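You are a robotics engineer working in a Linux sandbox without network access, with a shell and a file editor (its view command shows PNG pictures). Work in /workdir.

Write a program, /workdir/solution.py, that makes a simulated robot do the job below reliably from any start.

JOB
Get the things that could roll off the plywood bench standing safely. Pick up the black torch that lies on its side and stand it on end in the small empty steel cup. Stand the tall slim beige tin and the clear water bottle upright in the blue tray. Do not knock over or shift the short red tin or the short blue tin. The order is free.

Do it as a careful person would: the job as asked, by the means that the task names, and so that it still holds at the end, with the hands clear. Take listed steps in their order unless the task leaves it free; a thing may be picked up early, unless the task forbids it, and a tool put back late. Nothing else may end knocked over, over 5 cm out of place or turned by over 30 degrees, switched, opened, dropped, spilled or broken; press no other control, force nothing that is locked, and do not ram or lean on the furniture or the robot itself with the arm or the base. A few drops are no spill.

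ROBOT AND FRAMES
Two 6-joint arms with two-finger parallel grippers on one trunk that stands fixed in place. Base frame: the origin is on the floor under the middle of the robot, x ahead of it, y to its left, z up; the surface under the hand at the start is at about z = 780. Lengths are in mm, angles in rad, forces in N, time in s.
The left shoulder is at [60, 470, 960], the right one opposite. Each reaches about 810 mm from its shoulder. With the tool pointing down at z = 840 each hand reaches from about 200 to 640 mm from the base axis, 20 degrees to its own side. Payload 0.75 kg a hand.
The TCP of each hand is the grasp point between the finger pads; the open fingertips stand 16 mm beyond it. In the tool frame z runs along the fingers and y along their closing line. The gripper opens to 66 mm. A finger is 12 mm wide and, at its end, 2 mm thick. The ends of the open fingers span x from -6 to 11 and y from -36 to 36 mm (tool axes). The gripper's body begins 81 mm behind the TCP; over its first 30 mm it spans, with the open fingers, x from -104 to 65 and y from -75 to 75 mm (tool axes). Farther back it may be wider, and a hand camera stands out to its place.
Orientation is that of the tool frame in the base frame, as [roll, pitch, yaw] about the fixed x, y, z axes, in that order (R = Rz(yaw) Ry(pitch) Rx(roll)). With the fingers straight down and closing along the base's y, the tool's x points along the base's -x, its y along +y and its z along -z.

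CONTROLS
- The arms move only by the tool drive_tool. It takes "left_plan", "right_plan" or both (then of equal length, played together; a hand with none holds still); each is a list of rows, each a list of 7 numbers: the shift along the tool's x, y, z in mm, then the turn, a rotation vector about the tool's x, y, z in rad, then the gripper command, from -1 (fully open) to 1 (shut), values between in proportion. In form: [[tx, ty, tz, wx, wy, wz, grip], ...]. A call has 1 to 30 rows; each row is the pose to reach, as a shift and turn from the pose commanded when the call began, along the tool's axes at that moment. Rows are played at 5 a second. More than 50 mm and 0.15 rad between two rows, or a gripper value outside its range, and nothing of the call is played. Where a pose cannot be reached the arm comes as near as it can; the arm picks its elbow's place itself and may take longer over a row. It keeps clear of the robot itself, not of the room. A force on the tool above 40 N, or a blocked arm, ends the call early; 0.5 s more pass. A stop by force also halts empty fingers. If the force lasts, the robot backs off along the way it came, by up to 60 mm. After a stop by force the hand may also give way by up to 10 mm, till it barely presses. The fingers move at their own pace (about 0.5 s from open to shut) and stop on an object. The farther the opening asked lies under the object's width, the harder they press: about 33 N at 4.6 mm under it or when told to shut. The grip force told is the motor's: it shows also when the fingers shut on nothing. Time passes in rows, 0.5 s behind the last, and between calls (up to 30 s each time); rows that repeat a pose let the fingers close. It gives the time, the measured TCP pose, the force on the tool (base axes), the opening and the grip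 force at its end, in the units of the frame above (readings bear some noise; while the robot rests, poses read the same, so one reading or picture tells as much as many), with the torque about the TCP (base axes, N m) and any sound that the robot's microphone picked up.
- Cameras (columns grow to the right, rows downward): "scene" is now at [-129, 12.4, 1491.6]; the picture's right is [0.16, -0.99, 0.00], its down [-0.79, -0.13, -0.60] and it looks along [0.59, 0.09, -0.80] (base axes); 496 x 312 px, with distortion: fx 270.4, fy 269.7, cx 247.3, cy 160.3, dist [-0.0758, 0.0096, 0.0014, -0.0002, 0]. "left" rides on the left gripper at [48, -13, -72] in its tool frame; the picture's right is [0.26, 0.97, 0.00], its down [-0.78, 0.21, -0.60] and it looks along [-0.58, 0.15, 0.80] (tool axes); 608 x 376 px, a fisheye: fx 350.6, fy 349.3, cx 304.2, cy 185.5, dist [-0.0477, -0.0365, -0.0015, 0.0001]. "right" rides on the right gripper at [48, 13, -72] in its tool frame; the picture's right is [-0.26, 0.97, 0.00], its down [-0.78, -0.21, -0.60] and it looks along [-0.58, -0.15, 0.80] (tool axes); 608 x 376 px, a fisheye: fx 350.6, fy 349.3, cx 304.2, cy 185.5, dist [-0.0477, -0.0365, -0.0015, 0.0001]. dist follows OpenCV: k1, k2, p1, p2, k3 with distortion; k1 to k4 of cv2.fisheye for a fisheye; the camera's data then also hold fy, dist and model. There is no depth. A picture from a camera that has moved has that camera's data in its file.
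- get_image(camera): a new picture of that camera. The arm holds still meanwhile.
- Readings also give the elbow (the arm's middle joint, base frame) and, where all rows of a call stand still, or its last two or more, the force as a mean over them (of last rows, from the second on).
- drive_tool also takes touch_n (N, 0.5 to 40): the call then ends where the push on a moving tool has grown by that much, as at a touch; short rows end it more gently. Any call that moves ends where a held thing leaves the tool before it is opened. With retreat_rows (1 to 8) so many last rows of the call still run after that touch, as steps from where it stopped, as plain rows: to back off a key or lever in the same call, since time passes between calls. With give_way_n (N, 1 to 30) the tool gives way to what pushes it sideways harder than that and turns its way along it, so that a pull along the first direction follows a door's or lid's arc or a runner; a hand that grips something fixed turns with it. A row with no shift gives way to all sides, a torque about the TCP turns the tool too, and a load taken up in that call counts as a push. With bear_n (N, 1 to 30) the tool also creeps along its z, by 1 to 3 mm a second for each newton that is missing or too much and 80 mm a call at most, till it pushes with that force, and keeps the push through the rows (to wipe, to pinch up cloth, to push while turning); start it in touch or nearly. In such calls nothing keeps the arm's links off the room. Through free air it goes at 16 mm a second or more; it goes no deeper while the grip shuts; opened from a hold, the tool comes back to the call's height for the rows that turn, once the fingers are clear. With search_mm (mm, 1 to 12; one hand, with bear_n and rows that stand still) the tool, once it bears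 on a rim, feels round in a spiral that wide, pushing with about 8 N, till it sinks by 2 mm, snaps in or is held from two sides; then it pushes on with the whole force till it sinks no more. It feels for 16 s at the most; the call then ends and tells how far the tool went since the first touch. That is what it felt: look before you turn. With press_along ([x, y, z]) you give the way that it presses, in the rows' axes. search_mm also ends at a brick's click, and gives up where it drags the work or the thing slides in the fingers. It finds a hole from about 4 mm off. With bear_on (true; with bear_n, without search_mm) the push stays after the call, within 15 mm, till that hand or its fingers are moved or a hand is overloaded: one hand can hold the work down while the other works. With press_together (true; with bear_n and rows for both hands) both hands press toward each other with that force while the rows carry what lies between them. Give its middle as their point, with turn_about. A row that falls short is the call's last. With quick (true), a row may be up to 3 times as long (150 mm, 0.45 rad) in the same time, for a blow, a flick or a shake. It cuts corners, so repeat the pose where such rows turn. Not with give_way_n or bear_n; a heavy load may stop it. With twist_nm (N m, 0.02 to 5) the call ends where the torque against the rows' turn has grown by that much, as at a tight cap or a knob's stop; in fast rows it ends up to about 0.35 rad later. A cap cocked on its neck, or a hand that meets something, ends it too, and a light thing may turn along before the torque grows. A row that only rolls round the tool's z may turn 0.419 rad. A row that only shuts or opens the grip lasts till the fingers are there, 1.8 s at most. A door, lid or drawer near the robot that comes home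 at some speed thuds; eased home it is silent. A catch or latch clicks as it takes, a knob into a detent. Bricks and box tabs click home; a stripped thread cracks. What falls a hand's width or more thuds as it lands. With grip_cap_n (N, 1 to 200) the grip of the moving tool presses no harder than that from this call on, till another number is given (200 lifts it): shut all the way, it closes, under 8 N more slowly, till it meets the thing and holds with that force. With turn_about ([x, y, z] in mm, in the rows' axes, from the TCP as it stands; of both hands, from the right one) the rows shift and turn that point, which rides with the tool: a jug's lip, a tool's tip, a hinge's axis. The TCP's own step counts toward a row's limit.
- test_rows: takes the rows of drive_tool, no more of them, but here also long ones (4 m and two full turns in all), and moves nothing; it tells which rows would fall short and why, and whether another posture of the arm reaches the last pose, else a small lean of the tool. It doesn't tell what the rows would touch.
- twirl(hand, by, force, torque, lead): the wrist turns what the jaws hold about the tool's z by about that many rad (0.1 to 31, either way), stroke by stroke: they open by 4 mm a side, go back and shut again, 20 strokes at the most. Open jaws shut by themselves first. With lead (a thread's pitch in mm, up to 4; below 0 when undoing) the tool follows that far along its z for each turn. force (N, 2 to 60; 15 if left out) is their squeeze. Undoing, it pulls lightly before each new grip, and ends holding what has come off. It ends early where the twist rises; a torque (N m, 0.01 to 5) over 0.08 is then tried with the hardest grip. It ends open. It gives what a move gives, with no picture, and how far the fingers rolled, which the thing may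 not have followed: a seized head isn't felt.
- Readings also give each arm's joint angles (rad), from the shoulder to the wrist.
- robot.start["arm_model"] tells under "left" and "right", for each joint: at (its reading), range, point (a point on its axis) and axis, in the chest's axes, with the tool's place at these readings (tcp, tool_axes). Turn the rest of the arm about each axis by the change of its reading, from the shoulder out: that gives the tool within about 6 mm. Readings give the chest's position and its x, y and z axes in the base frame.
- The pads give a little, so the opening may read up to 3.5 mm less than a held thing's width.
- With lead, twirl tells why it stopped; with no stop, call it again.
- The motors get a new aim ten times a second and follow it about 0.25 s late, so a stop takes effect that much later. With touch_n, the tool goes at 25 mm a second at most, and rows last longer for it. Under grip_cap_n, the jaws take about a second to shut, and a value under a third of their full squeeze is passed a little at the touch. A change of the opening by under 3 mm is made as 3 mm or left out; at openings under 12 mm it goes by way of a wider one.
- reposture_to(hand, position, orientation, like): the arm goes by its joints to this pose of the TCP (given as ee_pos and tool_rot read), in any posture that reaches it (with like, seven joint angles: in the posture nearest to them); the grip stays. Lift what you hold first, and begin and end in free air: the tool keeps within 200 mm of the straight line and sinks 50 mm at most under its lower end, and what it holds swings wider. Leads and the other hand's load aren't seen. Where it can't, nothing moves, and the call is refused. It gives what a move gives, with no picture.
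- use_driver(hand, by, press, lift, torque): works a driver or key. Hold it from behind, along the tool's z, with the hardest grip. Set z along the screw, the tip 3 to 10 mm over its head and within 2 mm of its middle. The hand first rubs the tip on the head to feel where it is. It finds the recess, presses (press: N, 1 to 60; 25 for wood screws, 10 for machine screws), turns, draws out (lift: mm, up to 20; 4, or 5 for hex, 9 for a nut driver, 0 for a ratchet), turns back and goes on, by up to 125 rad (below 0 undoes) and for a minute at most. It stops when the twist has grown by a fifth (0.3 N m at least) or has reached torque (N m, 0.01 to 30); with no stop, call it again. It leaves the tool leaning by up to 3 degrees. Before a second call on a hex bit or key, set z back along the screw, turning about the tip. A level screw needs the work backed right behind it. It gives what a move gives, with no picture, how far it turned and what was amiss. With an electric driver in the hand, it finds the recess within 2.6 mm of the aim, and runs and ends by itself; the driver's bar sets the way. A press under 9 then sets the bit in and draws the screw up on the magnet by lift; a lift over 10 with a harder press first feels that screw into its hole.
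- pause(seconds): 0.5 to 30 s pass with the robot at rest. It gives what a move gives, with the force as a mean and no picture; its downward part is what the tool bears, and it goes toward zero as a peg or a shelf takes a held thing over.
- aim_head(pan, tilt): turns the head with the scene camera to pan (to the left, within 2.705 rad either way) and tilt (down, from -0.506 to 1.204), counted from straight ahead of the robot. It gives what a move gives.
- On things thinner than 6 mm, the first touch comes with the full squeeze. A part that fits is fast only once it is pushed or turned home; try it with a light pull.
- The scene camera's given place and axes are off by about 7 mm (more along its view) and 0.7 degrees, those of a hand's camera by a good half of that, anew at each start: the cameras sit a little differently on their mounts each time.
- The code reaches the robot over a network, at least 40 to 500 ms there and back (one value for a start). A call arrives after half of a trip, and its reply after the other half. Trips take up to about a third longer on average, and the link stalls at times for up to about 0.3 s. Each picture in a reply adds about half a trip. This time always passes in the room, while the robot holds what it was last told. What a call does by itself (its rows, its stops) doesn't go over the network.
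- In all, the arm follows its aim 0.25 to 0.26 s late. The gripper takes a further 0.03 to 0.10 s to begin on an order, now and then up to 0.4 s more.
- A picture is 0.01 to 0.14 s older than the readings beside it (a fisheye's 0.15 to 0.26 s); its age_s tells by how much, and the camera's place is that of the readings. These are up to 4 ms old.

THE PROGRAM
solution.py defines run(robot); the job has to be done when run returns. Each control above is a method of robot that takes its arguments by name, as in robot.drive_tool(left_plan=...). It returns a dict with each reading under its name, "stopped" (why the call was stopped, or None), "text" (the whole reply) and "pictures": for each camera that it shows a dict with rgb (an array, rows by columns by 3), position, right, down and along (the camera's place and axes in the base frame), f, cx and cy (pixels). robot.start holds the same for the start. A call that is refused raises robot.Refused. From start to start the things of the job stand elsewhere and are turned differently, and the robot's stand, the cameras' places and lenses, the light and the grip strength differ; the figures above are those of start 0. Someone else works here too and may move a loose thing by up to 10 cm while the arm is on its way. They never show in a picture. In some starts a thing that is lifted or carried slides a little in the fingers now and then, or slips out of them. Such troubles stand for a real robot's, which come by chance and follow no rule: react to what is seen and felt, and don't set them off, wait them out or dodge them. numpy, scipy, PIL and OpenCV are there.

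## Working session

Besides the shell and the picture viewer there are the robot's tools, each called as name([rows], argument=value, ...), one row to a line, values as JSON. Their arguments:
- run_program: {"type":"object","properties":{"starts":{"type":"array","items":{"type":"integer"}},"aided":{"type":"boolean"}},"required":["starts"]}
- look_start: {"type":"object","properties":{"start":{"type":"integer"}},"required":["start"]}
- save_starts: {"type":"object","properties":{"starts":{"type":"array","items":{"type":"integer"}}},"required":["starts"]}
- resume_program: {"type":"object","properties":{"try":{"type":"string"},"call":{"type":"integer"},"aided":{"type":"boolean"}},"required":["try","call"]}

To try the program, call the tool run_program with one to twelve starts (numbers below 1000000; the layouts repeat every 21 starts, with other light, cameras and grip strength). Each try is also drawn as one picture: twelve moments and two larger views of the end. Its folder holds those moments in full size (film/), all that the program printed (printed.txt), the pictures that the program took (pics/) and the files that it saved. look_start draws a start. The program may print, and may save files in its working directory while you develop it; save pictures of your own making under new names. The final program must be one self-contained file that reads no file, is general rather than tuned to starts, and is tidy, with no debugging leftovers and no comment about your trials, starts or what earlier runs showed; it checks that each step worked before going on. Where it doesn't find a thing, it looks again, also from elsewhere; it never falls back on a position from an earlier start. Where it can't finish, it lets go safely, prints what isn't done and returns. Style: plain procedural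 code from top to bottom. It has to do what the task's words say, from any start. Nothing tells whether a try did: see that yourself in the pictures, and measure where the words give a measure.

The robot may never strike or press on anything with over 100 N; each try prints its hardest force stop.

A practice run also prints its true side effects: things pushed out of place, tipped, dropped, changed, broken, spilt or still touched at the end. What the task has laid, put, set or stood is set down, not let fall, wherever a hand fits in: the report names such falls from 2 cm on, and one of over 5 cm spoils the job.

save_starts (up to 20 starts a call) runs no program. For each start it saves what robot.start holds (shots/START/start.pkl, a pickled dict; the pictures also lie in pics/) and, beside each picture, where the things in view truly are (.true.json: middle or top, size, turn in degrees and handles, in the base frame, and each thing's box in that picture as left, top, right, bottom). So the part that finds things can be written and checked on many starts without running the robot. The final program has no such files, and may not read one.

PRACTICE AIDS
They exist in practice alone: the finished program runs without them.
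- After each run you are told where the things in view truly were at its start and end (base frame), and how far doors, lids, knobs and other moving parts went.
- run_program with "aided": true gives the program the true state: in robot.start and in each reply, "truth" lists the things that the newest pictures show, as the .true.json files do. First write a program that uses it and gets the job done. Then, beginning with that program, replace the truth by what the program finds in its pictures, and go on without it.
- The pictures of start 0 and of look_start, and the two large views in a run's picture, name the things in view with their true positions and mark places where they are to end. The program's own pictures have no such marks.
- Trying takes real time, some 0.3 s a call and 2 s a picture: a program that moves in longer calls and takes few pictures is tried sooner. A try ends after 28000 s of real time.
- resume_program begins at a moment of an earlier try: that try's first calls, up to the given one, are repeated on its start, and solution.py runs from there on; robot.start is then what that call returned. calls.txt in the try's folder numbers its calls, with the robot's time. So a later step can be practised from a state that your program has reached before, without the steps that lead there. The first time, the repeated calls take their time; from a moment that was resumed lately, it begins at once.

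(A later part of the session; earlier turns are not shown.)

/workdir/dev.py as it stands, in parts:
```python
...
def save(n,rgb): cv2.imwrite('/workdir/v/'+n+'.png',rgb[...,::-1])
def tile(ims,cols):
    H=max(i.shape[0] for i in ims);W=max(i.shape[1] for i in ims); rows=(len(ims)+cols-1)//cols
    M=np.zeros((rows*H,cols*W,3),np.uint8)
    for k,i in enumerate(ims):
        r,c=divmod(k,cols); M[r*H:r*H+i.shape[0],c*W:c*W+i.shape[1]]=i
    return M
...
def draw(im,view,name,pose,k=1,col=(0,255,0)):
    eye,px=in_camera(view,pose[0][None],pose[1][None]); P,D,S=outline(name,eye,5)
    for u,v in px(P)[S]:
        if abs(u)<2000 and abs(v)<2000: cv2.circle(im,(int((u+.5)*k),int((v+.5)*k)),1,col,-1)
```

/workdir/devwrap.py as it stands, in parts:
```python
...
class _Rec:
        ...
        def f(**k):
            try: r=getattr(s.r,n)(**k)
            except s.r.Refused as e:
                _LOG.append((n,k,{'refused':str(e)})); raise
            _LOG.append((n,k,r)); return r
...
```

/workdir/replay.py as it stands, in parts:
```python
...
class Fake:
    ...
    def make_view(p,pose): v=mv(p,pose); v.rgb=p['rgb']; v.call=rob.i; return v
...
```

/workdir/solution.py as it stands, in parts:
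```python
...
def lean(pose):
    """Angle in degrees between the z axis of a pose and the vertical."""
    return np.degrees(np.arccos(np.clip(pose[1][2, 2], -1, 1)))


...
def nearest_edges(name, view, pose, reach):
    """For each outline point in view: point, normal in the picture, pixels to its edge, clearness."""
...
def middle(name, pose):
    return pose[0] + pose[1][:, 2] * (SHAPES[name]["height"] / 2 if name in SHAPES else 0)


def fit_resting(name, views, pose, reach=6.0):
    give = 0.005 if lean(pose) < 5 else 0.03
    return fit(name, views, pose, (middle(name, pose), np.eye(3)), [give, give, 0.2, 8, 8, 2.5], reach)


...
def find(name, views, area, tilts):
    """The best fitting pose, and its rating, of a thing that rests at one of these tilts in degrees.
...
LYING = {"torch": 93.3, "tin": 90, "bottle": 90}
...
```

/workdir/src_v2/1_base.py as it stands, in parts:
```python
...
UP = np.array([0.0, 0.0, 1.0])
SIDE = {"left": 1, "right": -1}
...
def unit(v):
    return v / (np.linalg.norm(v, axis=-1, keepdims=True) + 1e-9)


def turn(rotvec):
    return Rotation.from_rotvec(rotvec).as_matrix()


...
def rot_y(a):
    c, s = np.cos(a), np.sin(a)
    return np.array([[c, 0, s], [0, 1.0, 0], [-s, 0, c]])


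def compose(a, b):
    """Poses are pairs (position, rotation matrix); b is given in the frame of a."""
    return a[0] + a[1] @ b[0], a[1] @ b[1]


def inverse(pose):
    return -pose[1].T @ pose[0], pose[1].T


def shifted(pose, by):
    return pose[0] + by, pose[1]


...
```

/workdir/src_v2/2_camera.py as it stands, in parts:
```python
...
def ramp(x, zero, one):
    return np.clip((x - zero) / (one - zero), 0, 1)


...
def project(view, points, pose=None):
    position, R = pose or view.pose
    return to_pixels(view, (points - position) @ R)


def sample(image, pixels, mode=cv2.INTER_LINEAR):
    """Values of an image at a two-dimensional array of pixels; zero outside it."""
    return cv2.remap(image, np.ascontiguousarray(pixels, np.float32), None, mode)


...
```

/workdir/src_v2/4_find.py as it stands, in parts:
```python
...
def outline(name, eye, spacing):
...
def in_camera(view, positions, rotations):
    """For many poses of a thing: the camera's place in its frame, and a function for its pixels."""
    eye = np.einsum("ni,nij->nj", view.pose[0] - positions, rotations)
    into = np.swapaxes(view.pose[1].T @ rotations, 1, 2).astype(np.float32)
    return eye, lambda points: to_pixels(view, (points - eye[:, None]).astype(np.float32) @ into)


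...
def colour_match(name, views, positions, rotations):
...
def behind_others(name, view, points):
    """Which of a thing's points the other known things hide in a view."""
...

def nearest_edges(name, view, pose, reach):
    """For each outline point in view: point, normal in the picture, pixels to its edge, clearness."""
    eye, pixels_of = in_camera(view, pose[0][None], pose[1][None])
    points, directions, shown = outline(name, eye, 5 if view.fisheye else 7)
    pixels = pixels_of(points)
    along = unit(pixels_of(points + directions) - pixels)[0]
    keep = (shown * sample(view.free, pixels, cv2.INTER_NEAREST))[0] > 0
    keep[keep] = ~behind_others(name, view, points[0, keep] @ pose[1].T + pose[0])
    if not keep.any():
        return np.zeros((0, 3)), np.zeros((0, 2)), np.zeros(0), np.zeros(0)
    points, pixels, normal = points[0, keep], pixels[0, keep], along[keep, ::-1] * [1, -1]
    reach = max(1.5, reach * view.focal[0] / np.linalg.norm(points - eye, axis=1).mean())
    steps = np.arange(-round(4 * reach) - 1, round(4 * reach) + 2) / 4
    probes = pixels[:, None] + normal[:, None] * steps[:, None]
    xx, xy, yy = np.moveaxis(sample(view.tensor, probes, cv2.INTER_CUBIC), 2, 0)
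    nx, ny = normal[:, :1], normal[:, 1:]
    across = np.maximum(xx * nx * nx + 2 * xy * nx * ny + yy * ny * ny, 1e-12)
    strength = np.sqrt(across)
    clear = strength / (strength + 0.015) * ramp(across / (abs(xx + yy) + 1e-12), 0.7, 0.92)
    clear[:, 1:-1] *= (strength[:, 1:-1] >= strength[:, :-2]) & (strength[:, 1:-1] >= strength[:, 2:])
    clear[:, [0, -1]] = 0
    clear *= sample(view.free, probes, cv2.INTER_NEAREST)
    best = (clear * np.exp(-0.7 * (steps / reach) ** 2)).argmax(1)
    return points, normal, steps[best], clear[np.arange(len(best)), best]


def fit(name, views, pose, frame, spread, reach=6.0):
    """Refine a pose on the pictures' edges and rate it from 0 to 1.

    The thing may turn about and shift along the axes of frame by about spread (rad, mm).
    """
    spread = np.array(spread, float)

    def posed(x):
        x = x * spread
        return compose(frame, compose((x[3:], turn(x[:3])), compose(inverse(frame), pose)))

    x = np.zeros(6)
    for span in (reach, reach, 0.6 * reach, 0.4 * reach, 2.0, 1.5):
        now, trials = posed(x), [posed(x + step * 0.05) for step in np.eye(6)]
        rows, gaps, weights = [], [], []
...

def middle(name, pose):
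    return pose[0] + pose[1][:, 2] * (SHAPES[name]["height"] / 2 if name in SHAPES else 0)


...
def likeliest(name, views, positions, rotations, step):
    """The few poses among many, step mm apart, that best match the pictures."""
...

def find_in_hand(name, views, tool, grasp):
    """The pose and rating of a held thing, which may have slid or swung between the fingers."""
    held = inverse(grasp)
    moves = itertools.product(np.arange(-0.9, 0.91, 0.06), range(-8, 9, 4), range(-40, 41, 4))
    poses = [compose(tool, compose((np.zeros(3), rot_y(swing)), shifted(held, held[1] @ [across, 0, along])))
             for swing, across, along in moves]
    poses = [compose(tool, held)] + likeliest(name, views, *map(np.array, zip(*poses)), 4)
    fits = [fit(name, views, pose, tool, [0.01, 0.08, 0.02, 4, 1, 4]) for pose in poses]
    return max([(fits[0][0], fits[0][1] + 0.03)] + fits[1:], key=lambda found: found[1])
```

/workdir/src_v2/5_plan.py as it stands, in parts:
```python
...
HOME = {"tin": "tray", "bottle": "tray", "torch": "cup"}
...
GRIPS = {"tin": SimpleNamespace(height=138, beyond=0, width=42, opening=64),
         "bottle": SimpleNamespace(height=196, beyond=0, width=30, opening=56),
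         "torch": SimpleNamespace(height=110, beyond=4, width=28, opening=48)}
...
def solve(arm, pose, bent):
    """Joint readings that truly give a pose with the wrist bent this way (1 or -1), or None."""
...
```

```bash
cd /workdir; rm runs/007_start*/looks.pkl; cat > t6.py <<'E'
"""light dataset of looks: looks.pkl = list of dict(call, views=[(picture,pose,free)], T, after, tools)"""
from replay import *
import dev
for d in sys.argv[1:]:
    log=pickle.load(open(d+'/log.pkl','rb')); G={}
    exec(compile(open(d+'/solution.py').read().split('# ================= DEV')[0],'sol','exec'),G)
    rob=Fake(log); out=[]; lk=G['look']; T={}; k=[0]; C=[]
    def look(cell,*a,**kw):
        if out: out[-1]['after']=dict(cell.things)
        V=lk(cell,*a,**kw); C[:]=[cell]
        for i in range(k[0],rob.i+1):
            for t in log[i][2].get('truth',[]): T[t['name']]=np.array(t['centre'])
        k[0]=rob.i; n=len(V)
        out.append(dict(call=rob.i,by=sys._getframe(1).f_code.co_name,T=dict(T),before=dict(cell.things),tools={h:G['where'](cell,a) for h,a in cell.arms.items()},grasps={h:a.grasp for h,a in cell.arms.items()},
            views=[(list(log[rob.i-n+1+j][2]['pictures'].values())[0],v.pose,np.packbits(v.free)) for j,v in enumerate(V)]))
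        return V
    G['look']=look; G['print']=lambda *a,**k:None
    try: G['run'](rob)
    except End as e: print(d,e)
    out[-1]['after']=dict(C[0].things)
    pickle.dump(out,open(d+'/looks.pkl','wb'))
E
cat >> dev.py <<'E'
DNAMES={'torch':'torch','tin':'flux tin','bottle':'water bottle','cup':'counting cup','tray':'blue tray','blue tin':'tips tin','red tin':'paste tin'}
def views_of(o,things):
    V=[]
    for p,pose,free in o['views']:
        v=make_view(p,pose); v.rgb=p['rgb']; v.free=np.unpackbits(free)[:v.free.size].reshape(v.free.shape); v.things=things; V.append(v)
    return V
E
cat > t7.py <<'E'
from dev import *
import random
for d in sys.argv[1:]:
    rows=[]
    for o in pickle.load(open(d+'/looks.pkl','rb')):
        th=o['after']; V=views_of(o,th)
        for n,p in th.items():
            if np.linalg.norm((middle(n,p)-o['T'][DNAMES[n]])[:2])>12: continue
            p2,r=fit_resting(n,V,p); cnt=sum(len(nearest_edges(n,v,p,1.5)[0]) for v in V); riv=(np.nan,0)
            if r<0.5 or random.random()<.15:
                F=[]; fr=fit_resting
                def spy(*a,**k): F.append(fr(*a,**k)); return F[-1]
                import dev; dev.fit_resting=spy
                find(n,V,np.repeat(middle(n,p)[:2],2)+[-130,130,-130,130],[0] if lean(p)<45 else [LYING[n]]); dev.fit_resting=fr
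                riv=max([(q,sum(len(nearest_edges(n,v,pp,1.5)[0]) for v in V)) for pp,q in F if np.linalg.norm(pp[0]-p[0])>20],default=(0,0))
            rows.append((d[5:],o['call'],o['by'],n,r,cnt,*riv,np.linalg.norm(p2[0]-p[0])))
    pickle.dump(rows,open(d+'/stats.pkl','wb'))
E
export OMP_NUM_THREADS=1; (python3 t6.py runs/007_start{2,6,11} && python3 t7.py runs/007_start{2,6,11}) > /tmp/a.txt 2>&1 & (python3 t6.py runs/007_start{20,14,19} && python3 t7.py runs/007_start{20,14,19}) > /tmp/b.txt 2>&1; wait; cat /tmp/a.txt /tmp/b.txt
```

```text
(no output)
```

```bash
cd /workdir; cat > t8.py <<'E'
import glob,pickle,numpy as np,sys
R=[r for f in glob.glob('runs/%s*/stats.pkl'%sys.argv[1]) for r in pickle.load(open(f,'rb'))]
for n in ['tray','cup','blue tin','red tin','bottle','tin','torch']:
    for by in ['survey','pick_up','check_load']:
        A=np.array([r[4:] for r in R if r[3]==n and r[2]==by])
        big=A[A[:,1]>40]
        print('%-9s%-11s n=%d'%(n,by,len(A)),'few',(A[:,1]<=40).sum(),'rating pct',np.percentile(big[:,0],[0,5,50]).round(2),'cnt',np.percentile(A[:,1],[0,10,50]).round(),'rival max %.2f'%np.nanmax(np.r_[A[:,2],0]),'shift %.1f'%big[:,4].max())
print([(r[0][4:],r[1],r[3],round(float(r[4]),2),r[5],round(float(r[6]),2),r[7]) for r in R if r[6]>0.36])
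E
python3 t8.py 007
```

```text
tray     survey      n=27 few 0 rating pct [0.55 0.57 0.65] cnt [183. 207. 221.] rival max 0.51 shift 0.6
tray     pick_up     n=59 few 0 rating pct [0.55 0.56 0.65] cnt [ 90. 102. 134.] rival max 0.53 shift 3.8
tray     check_load  n=72 few 0 rating pct [0.48 0.52 0.62] cnt [ 80. 102. 140.] rival max 0.66 shift 5.6
cup      survey      n=27 few 0 rating pct [0.5  0.51 0.88] cnt [249. 271. 309.] rival max 0.00 shift 2.9
cup      pick_up     n=59 few 0 rating pct [0.59 0.7  0.85] cnt [ 79. 103. 199.] rival max 0.00 shift 4.8
cup      check_load  n=71 few 0 rating pct [0.4  0.47 0.84] cnt [ 82. 119. 199.] rival max 0.43 shift 4.1
blue tin survey      n=27 few 0 rating pct [0.75 0.82 0.86] cnt [149. 178. 186.] rival max 0.00 shift 0.3
blue tin pick_up     n=59 few 8 rating pct [0.54 0.72 0.84] cnt [  0.  36. 126.] rival max 0.39 shift 3.3
blue tin check_load  n=72 few 6 rating pct [0.54 0.68 0.82] cnt [ 23.  51. 126.] rival max 0.43 shift 4.7
red tin  survey      n=27 few 0 rating pct [0.63 0.65 0.71] cnt [126. 130. 177.] rival max 0.28 shift 2.9
red tin  pick_up     n=59 few 7 rating pct [0.51 0.54 0.7 ] cnt [ 34.  36. 114.] rival max 0.37 shift 9.7
red tin  check_load  n=72 few 8 rating pct [0.45 0.53 0.68] cnt [ 26.  37. 111.] rival max 0.37 shift 10.7
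bottle   survey      n=27 few 0 rating pct [0.59 0.61 0.69] cnt [127. 145. 283.] rival max 0.00 shift 1.0
bottle   pick_up     n=59 few 3 rating pct [0.56 0.6  0.7 ] cnt [ 30.  78. 195.] rival max 0.35 shift 5.8
bottle   check_load  n=72 few 4 rating pct [0.37 0.58 0.7 ] cnt [  6.  81. 195.] rival max 0.32 shift 4.7
tin      survey      n=27 few 0 rating pct [0.66 0.68 0.73] cnt [141. 159. 256.] rival max 0.54 shift 1.0
tin      pick_up     n=59 few 0 rating pct [0.52 0.63 0.73] cnt [ 73. 127. 169.] rival max 0.55 shift 5.9
tin      check_load  n=72 few 1 rating pct [0.45 0.55 0.68] cnt [ 40.  92. 166.] rival max 0.55 shift 11.1
torch    survey      n=27 few 0 rating pct [0.52 0.54 0.67] cnt [ 68. 136. 182.] rival max 0.50 shift 5.2
torch    pick_up     n=59 few 0 rating pct [0.52 0.58 0.69] cnt [ 62. 105. 154.] rival max 0.60 shift 6.9
torch    check_load  n=72 few 0 rating pct [0.49 0.5  0.65] cnt [ 45.  80. 124.] rival max 0.48 shift 6.2
[('start14', 82, 'tray', 0.68, 172, 0.48, 169), ('start14', 131, 'tray', 0.48, 143, 0.41, 161), ('start14', 139, 'torch', 0.72, 155, 0.43, 162), ('start14', 152, 'torch', 0.76, 195, 0.42, 193), ('start14', 173, 'tray', 0.56, 135, 0.48, 137), ('start14', 173, 'tin', 0.66, 166, 0.52, 141), ('start14', 189, 'cup', 0.42, 117, 0.41, 51), ('start19', 61, 'tray', 0.86, 208, 0.48, 207), ('start19', 66, 'tray', 0.85, 192, 0.52, 197), ('start19', 72, 'tray', 0.85, 181, 0.53, 186), ('start19', 78, 'tray', 0.78, 184, 0.55, 177), ('start19', 97, 'tray', 0.74, 233, 0.51, 232), ('start19', 128, 'tin', 0.68, 168, 0.52, 142), ('start19', 134, 'torch', 0.58, 127, 0.48, 117), ('start19', 142, 'tray', 0.59, 227, 0.41, 226), ('start19', 152, 'red tin', 0.72, 108, 0.37, 103), ('start19', 152, 'tin', 0.75, 120, 0.48, 127), ('start19', 169, 'tray', 0.53, 108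, 0.47, 112), ('start19', 176, 'tray', 0.59, 122, 0.66, 92), ('start19', 185, 'tray', 0.57, 205, 0.42, 218), ('start2', 56, 'torch', 0.71, 163, 0.5, 159), ('start2', 72, 'tray', 0.63, 147, 0.52, 136), ('start2', 92, 'tray', 0.59, 177, 0.43, 171), ('start2', 98, 'tray', 0.64, 180, 0.45, 172), ('start2', 124, 'tray', 0.65, 242, 0.45, 223), ('start2', 140, 'tray', 0.69, 222, 0.5, 211), ('start2', 145, 'tray', 0.57, 188, 0.42, 160), ('start2', 145, 'tin', 0.78, 199, 0.48, 182), ('start2', 159, 'tray', 0.64, 219, 0.48, 224), ('start2', 159, 'tin', 0.68, 269, 0.42, 226), ('start2', 159, 'torch', 0.63, 164, 0.49, 163), ('start2', 177, 'tin', 0.72, 178, 0.54, 183), ('start2', 187, 'torch', 0.69, 142, 0.6, 159), ('start2', 225, 'tin', 0.7, 268, 0.45, 227), ('start2', 235, 'tin', 0.63, 185, 0.55, 189), ('start2', 241, 'red tin', 0.63, 36, 0.37, 26), ('start2', 241, 'tin', 0.6, 178, 0.55, 183), ('start2', 264, 'blue tin', 0.46, 34, 0.43, 21), ('start6', 74, 'tray', 0.61, 131, 0.47, 118), ('start6', 88, 'tin', 0.83, 149, 0.44, 106), ('start6', 103, 'tray', 0.69, 252, 0.41, 271), ('start6', 113, 'torch', 0.67, 62, 0.48, 62), ('start6', 119, 'blue tin', 0.0, 0, 0.39, 18), ('start6', 131, 'tray', 0.66, 164, 0.46, 168), ('start6', 137, 'tin', 0.77, 217, 0.37, 67), ('start6', 160, 'tray', 0.63, 104, 0.44, 98), ('start6', 172, 'red tin', 0.68, 104, 0.37, 21), ('start6', 172, 'tin', 0.35, 40, 0.41, 33), ('start6', 178, 'torch', 0.54, 170, 0.46, 56), ('start6', 193, 'tray', 0.68, 232, 0.49, 231), ('start20', 73, 'tray', 0.73, 101, 0.49, 94), ('start20', 108, 'tin', 0.71, 128, 0.41, 117), ('start20', 134, 'tin', 0.77, 191, 0.37, 64), ('start20', 150, 'tray', 0.61, 226, 0.46, 228), ('start20', 178, 'tin', 0.45, 126, 0.48, 116), ('start20', 183, 'tin', 0.49, 157, 0.42, 131), ('start20', 213, 'cup',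 0.4, 82, 0.43, 40), ('start11', 61, 'tray', 0.79, 185, 0.48, 194), ('start11', 66, 'torch', 0.56, 136, 0.38, 121), ('start11', 77, 'tin', 0.74, 86, 0.5, 87), ('start11', 101, 'torch', 0.67, 167, 0.46, 170), ('start11', 111, 'tray', 0.68, 90, 0.47, 92), ('start11', 123, 'torch', 0.66, 120, 0.43, 113), ('start11', 138, 'tin', 0.75, 262, 0.54, 237), ('start11', 138, 'torch', 0.63, 143, 0.46, 146), ('start11', 155, 'tray', 0.64, 107, 0.45, 107), ('start11', 164, 'tray', 0.6, 97, 0.46, 99), ('start11', 164, 'tin', 0.7, 158, 0.55, 97)]
```

```bash
cd /workdir; cat > t9.py <<'E'
from dev import *
# true in-hand motion from truth: distance of thing's centre from TCP in the tool frame, per look
for d in sys.argv[1:]:
    L=pickle.load(open(d+'/looks.pkl','rb')); log=pickle.load(open(d+'/log.pkl','rb')); line={}
    for o in L:
        if o['by']!='check_load': continue
        r=log[o['call']-3][2]; h=max(SIDE,key=lambda h:r[h+'_grip_force'])
        n=min(HOME,key=lambda n:np.linalg.norm(o['after'][n][0]+o['after'][n][1][:,2]*GRIPS[n].height-o['tools'][h][0]))
        g=compose(inverse(o['after'][n]),o['tools'][h]); c=(o['T'][DNAMES[n]]-o['tools'][h][0])@o['tools'][h][1]
        line.setdefault(n+' %.0fN'%r[h+'_grip_force'],[]).append('%.0f/%.0f(%.0f)'%(np.degrees(np.arccos(-g[1][2,2])),g[0][2],np.linalg.norm(c)))
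    print(d[5:],' | '.join(k+' '+' '.join(v) for k,v in line.items()))
E
python3 t9.py runs/007_start*
```

```text
007_start11 bottle 33N 56/193(93) 57/193(94) | bottle 34N 55/193(95) | tin 33N 55/138(52) 55/137(52) 56/137(51) | torch 32N 40/115(28) | torch 33N 43/114(28) 37/115(30) 36/112(29) 37/115(29)
007_start14 bottle 33N 56/195(94) 56/195(93) 57/194(93) | tin 34N 56/139(54) | tin 33N 56/139(54) 58/138(54) | torch 33N 75/111(21) 71/104(20) 72/109(21) | torch 32N 71/104(21)
007_start19 bottle 33N 55/197(95) 56/196(94) | bottle 34N 55/196(94) | tin 33N 66/138(54) 67/139(54) 68/139(54) | torch 33N 56/112(34) 56/117(28) 57/117(30)
007_start2 tin 21N 56/140(55) 56/139(53) 57/122(54) 57/126(55) 57/139(54) 57/141(56) | bottle 21N 56/196(94) 57/196(92) | bottle 20N 56/195(93) | torch 20N 30/111(31) 23/111(31) 55/115(28) | torch 19N 10/114(27) 11/93(28) | torch 17N 15/91(27) | torch 21N 56/111(27) 55/114(27) 56/114(28)
007_start20 tin 33N 54/135(48) 55/135(49) 56/133(50) | bottle 33N 56/193(91) 56/194(92) 57/194(91) | torch 33N 79/111(27) 77/112(25) 77/110(25) 76/112(26) 78/112(26) 76/111(25) 77/112(25) 77/112(25)
007_start6 tin 25N 55/137(51) 55/137(52) 57/137(52) | bottle 25N 66/199(95) 66/198(96) 65/196(95) | torch 25N 66/111(32) 63/112(31) 62/116(36) 62/125(36)
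```

```bash
cd /workdir; cat > t10.py <<'E'
from dev import *
ims=[]
for d,calls in (('007_start2',[83,88,208]),('007_start6',[188])):
    L=pickle.load(open('runs/'+d+'/looks.pkl','rb')); print([o['call'] for o in L if o['by']=='check_load'])
    for o in L:
        if o['by']!='check_load': continue
        n=min(HOME,key=lambda n:min(np.linalg.norm(o['after'][n][0]+o['after'][n][1][:,2]*GRIPS[n].height-o['tools'][h][0]) for h in SIDE))
        h=min(SIDE,key=lambda h:np.linalg.norm(o['after'][n][0]-o['tools'][h][0])); e=middle(n,o['after'][n])-o['T'][DNAMES[n]]
        if abs(e[2])>9:
            V=views_of(o,o['after']); old=compose(o['tools'][h],inverse(o['grasps'][h])); print(d,o['call'],n,e,fit(n,V,old,o['tools'][h],[.01,.08,.02,4,1,4])[1],fit(n,V,o['after'][n],o['tools'][h],[.01,.08,.02,4,1,4])[1])
            if len(ims)<9 and o['call'] not in(215,):
              for v in V:
                im=v.rgb.copy(); im[v.free==0]=im[v.free==0]*0.7+np.array([0,0,50]); draw(im,v,n,o['after'][n]); ims.append(im)
save('a',tile(ims,3))
E
python3 t10.py
```

```text
[79, 84, 92, 98, 103, 109, 140, 145, 151, 193, 198, 203, 208, 215, 248, 253, 258, 264]
007_start2 92 tin [ 2.48 -2.38 16.39] 0.6565212622644847 0.7038477949920139
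007_start2 98 tin [ 3.42 -2.22 13.08] 0.5533432848353436 0.5682440273553341
007_start2 208 torch [ 3.79 -2.48 17.4 ] 0.4820594453207281 0.5454086607778686
007_start2 215 torch [ 2.67 -2.6  18.06] 0.5183387992762277 0.497962945166585
[83, 88, 94, 126, 131, 137, 167, 172, 178, 185]
```

View /workdir/v/a.png

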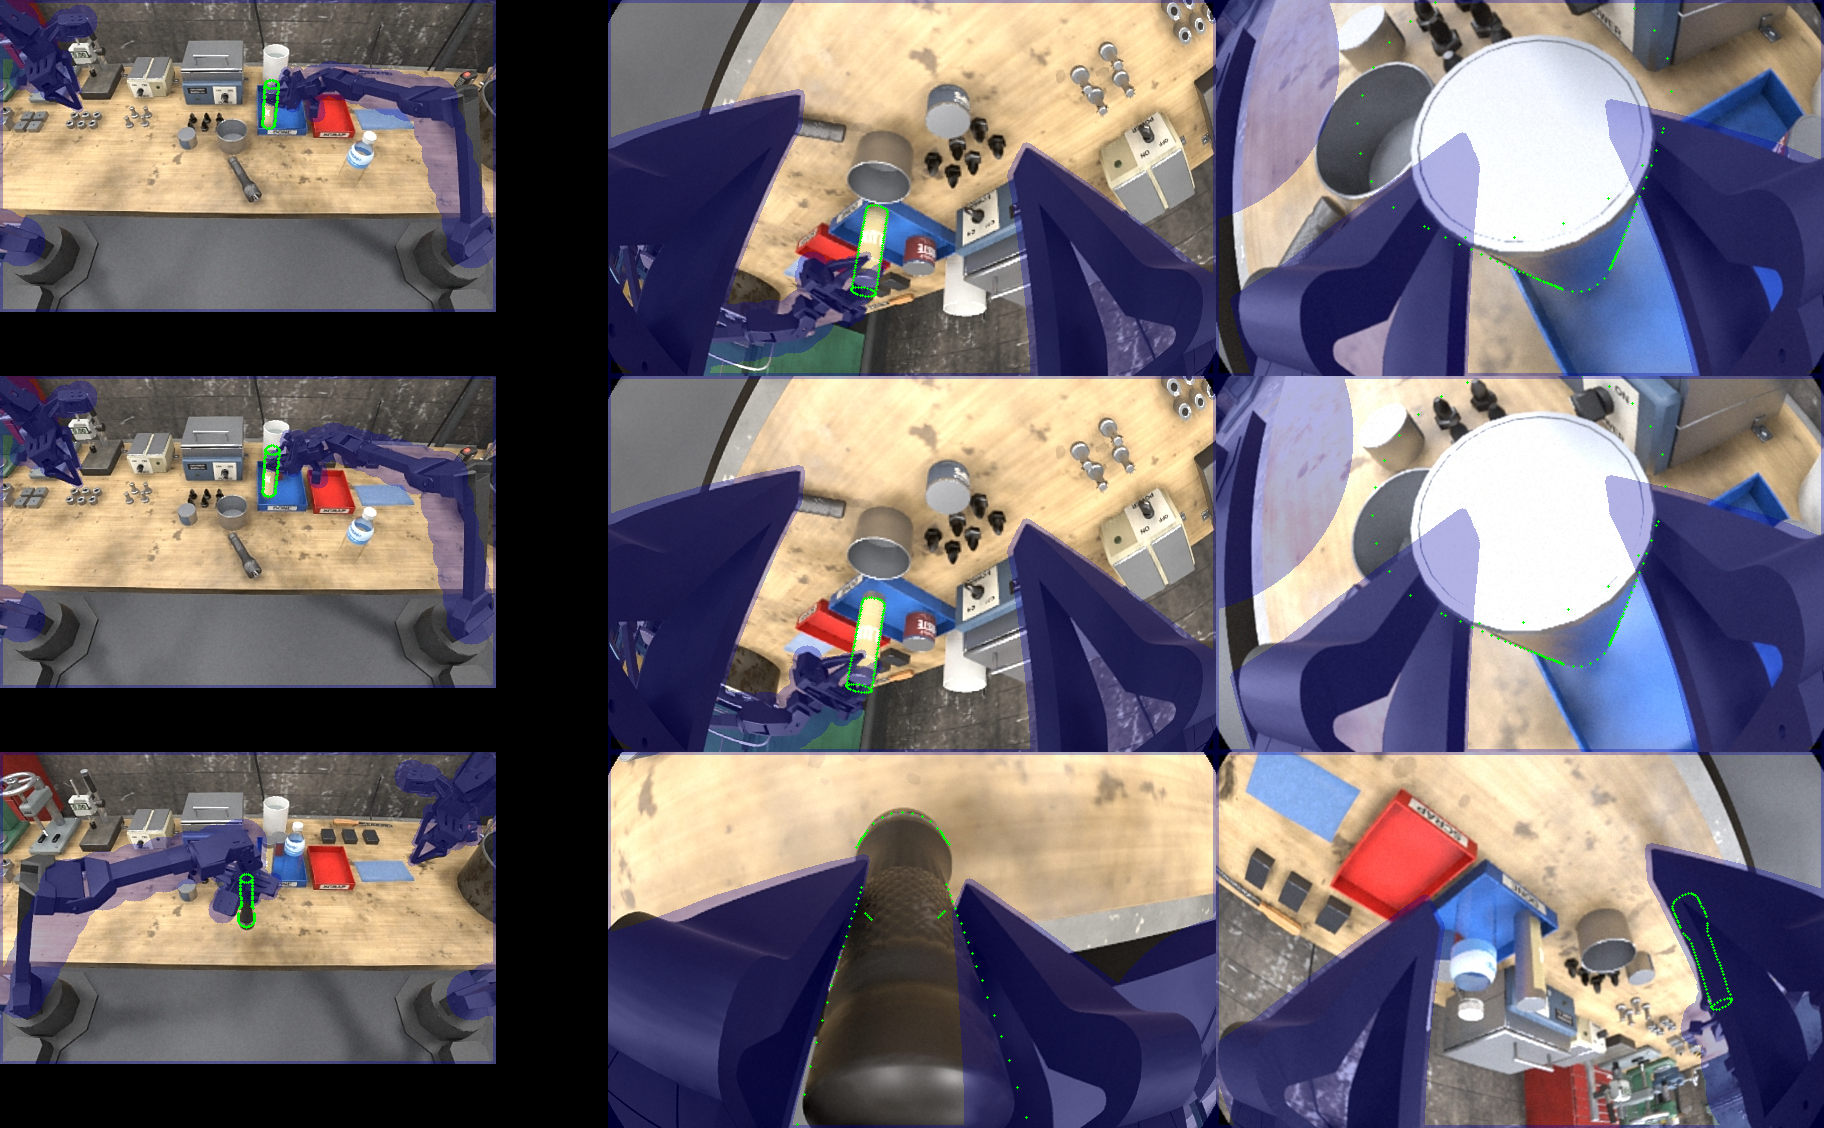

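```bash
cd /workdir; python3 - <<'E'
f=open('src/4_find.py').read()
a=f.index('def nearest_edges('); b=f.index('def middle(')
f=f[:a]+'''def nearest_edges(name, view, pose, reach):
    """The outline points that show in a view, each with the nearest edge within reach mm across it."""
    eye, pixels_of = in_camera(view, pose[0][None], pose[1][None])
    spacing = 5 if view.fisheye else 7
    points, directions, shown = outline(name, eye, spacing)
    pixels = pixels_of(points)
    along = (pixels_of(points + directions) - pixels)[0]
    keep = (shown * sample(view.free, pixels, cv2.INTER_NEAREST))[0] > 0
    keep[keep] = ~behind_others(name, view, points[0, keep] @ pose[1].T + pose[0])
    if not keep.any():
        return None
    points, pixels, along = points[0, keep], pixels[0, keep], along[keep]
    normal, scale = unit(along)[:, ::-1] * [1, -1], view.focal[0] / np.linalg.norm(points - eye, axis=1)
    span = np.maximum(1.5, reach * scale)
    steps = np.linspace(-1.1, 1.1, 2 * round(min(3 * span.max(), 40)) + 5)
    probes = pixels[:, None] + (normal * span[:, None])[:, None] * steps[:, None]
    xx, xy, yy = np.moveaxis(sample(view.tensor, probes, cv2.INTER_CUBIC), 2, 0)
    nx, ny = normal[:, :1], normal[:, 1:]
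    across = np.maximum(xx * nx * nx + 2 * xy * nx * ny + yy * ny * ny, 1e-12)
    strength = np.sqrt(across)
    clear = strength / (strength + 0.015) * ramp(across / (abs(xx + yy) + 1e-12), 0.7, 0.92)
    clear[:, 1:-1] *= (strength[:, 1:-1] >= strength[:, :-2]) & (strength[:, 1:-1] >= strength[:, 2:])
    clear[:, [0, -1]] = 0
    clear *= sample(view.free, probes, cv2.INTER_NEAREST)
    best = (clear * np.exp(-0.7 * steps ** 2)).argmax(1)
    return SimpleNamespace(view=view, points=points, normal=normal, gap=steps[best] * span,
                           slack=np.maximum(1, 0.35 * reach * scale), clear=clear[np.arange(len(best)), best],
                           share=np.sqrt(np.linalg.norm(along, axis=1) * spacing / 3))


def edges_in(name, views, pose, reach=1.5):
    return list(filter(None, (nearest_edges(name, view, pose, reach) for view in views)))


def rate(name, views, pose):
    """How well edges and colours bear out a pose, from 0 to 1, and how much of its outline is in sight."""
    edges = edges_in(name, views, pose)
    in_sight = sum(e.share.sum() for e in edges)
    matched = sum(e.share @ ramp(e.clear, 0.15, 0.55) for e in edges)
    return matched / (in_sight + 25) * (0.4 + 0.6 * colour_match(name, views, pose[0][None], pose[1][None])[0]), in_sight


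def fit(name, views, pose, frame, spread, reach=6.0):
    """Refine a pose on the pictures' edges; returns it with its rating.

    The thing may turn about and shift along the axes of frame by about spread (rad, mm).
    """
    def posed(x):
        x = x * spread
        return compose(frame, compose((x[3:], turn(x[:3])), compose(inverse(frame), pose)))

    x = np.zeros(6)
    for span in (reach, reach, 0.6 * reach, 0.4 * reach, 2.0, 1.5):
        trials, rows = [posed(x + 0.05 * step) for step in np.eye(7, 6, -1)], []
        for e in edges_in(name, views, trials[0], span):
            pixels = np.array([project(e.view, e.points @ R.T + p) for p, R in trials])
            slopes = ((pixels[1:] - pixels[0]) * e.normal).sum(2) / 0.05
            rows.append(np.vstack([slopes / e.slack, e.gap / e.slack, e.share * e.clear ** 2]))
        if not rows:
            break
        *J, gap, trust = np.hstack(rows)
        J, step = np.array(J), np.zeros(6)
        for _ in range(4):
            weight = trust / (1 + (gap - step @ J) ** 2)
            step = np.linalg.solve(J * weight @ J.T + np.eye(6), J @ (weight * gap) - x)
        x += step
    return posed(x), rate(name, views, posed(x))[0]


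'''+f[b:]
a=f.index('def find_in_hand(')
f=f[:a]+'''def find_in_hand(name, views, tool, grasp):
    """The pose and rating of a held thing, which may have slid or swung between the fingers."""
    held = inverse(grasp)
    moves = itertools.product(np.arange(-0.9, 0.91, 0.06), range(-8, 9, 4), range(-30, 31, 3))
    poses = [compose(tool, compose((np.zeros(3), rot_y(swing)), shifted(held, held[1] @ [across, 0, along])))
             for swing, across, along in moves]
    poses = [compose(tool, held)] + likeliest(name, views, *map(np.array, zip(*poses)), 3)
    fits = [fit(name, views, pose, tool, [0.01, 0.08, 0.02, 4, 1, 4], 4) for pose in poses]
    return max(fits, key=lambda found: found[1] - 0.002 * np.linalg.norm(compose(inverse(found[0]), tool)[0] - grasp[0]))
'''
open('src/4_find.py','w').write(f)
E
cat > t11.py <<'E'
from dev import *
rng=np.random.default_rng(0)
for d in sys.argv[1:]:
    L=pickle.load(open(d+'/looks.pkl','rb')); out={}
    off=np.median([middle(n,o['after'][n])-o['T'][DNAMES[n]] for o in L if o['by']=='survey' for n in ('tin','cup','blue tin')],0)
    for o in L:
        if o['by']!='check_load': continue
        n,h=min(itertools.product(HOME,SIDE),key=lambda a:np.linalg.norm(o['after'][a[0]][0]+o['after'][a[0]][1][:,2]*GRIPS[a[0]].height-o['tools'][a[1]][0]))
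        V=views_of(o,o['after']); tool=o['tools'][h]; pose=o['after'][n]; Tc=o['T'][DNAMES[n]]+off+(2*UP if n=='bottle' else 0)
        pose=shifted(pose,pose[1][:,2]*((Tc-middle(n,pose))@pose[1][:,2])); res=[]
        for sl,sw in ((0,0),(14,0.15)):
            held=compose(inverse(tool),pose); held=compose((np.zeros(3),rot_y(sw*rng.choice([-1,1]))),shifted(held,held[1][:,2]*sl))
            p,r=find_in_hand(n,V,tool,inverse(held)); e=middle(n,p)-Tc
            res.append((e@p[1][:,2],np.linalg.norm(e),np.degrees(np.arccos(min(1,p[1][:,2]@pose[1][:,2]))),r))
        out.setdefault(n,[]).append(res)
    for n,A in out.items():
        A=np.array(A); print(d[9:],n,'ax',A[:,0,0].round().astype(int),'pert',A[:,1,0].round().astype(int),'ang',A[:,:,2].max(0).round(1),'rat %.2f'%A[:,0,3].min())
E
export OMP_NUM_THREADS=1; python3 t11.py runs/007_start{2,6,11} > /tmp/a.txt 2>&1 & python3 t11.py runs/007_start{20,14,19} > /tmp/b.txt 2>&1; wait; cat /tmp/a.txt /tmp/b.txt
```

```text
start2 tin ax [1 2 0 1 3 2] pert [14 21  3 15  3  3] ang [0.7 0.9] rat 0.53
start2 bottle ax [2 1 0] pert [2 1 3] ang [0.1 3. ] rat 0.46
start2 torch ax [ 0  3 -2 16 22  5 -1 -2 -1] pert [ 3  3 -1 13 20 13 -1 -2 -1] ang [5.2 7.1] rat 0.47
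start6 tin ax [1 2 3] pert [1 2 3] ang [0.3 0.6] rat 0.78
start6 bottle ax [-1  2  1] pert [-1  2  1] ang [0.6 1.1] rat 0.65
start6 torch ax [ 3 -3  3 -1] pert [ 3  4  3 -2] ang [0.5 0.9] rat 0.47
start11 bottle ax [2 3 3] pert [2 5 3] ang [0.2 3. ] rat 0.65
start11 tin ax [2 1 1] pert [2 1 0] ang [0.4 0.4] rat 0.62
start11 torch ax [-2 -2 -1 -2 -2] pert [-2 -2 -1  1 10] ang [1.7 3.5] rat 0.53
start20 tin ax [0 2 3] pert [0 2 2] ang [1.4 1.3] rat 0.68
start20 bottle ax [ 0  0 -1] pert [ 0  0 -1] ang [0.1 0.1] rat 0.58
start20 torch ax [-3 -3 -2 -3 -3 -4 -3 -4] pert [-3 -4 -2 -3 -4 -4 -3 -4] ang [2.5 1.7] rat 0.55
start14 bottle ax [1 1 1] pert [1 1 1] ang [0.2 0.2] rat 0.59
start14 tin ax [1 0 1] pert [2 1 1] ang [1.1 1.2] rat 0.66
start14 torch ax [-5 -1 -5 -6] pert [-5  0 -5 -6] ang [0.7 0.7] rat 0.50
start19 bottle ax [ 0 -1 -1] pert [ 0 -1 -1] ang [0.  0.1] rat 0.66
start19 tin ax [ 1  0 -1] pert [1 1 0] ang [0.7 0.6] rat 0.61
start19 torch ax [-1 -4 -3] pert [-1 -4 -3] ang [0.3 0.3] rat 0.59
```

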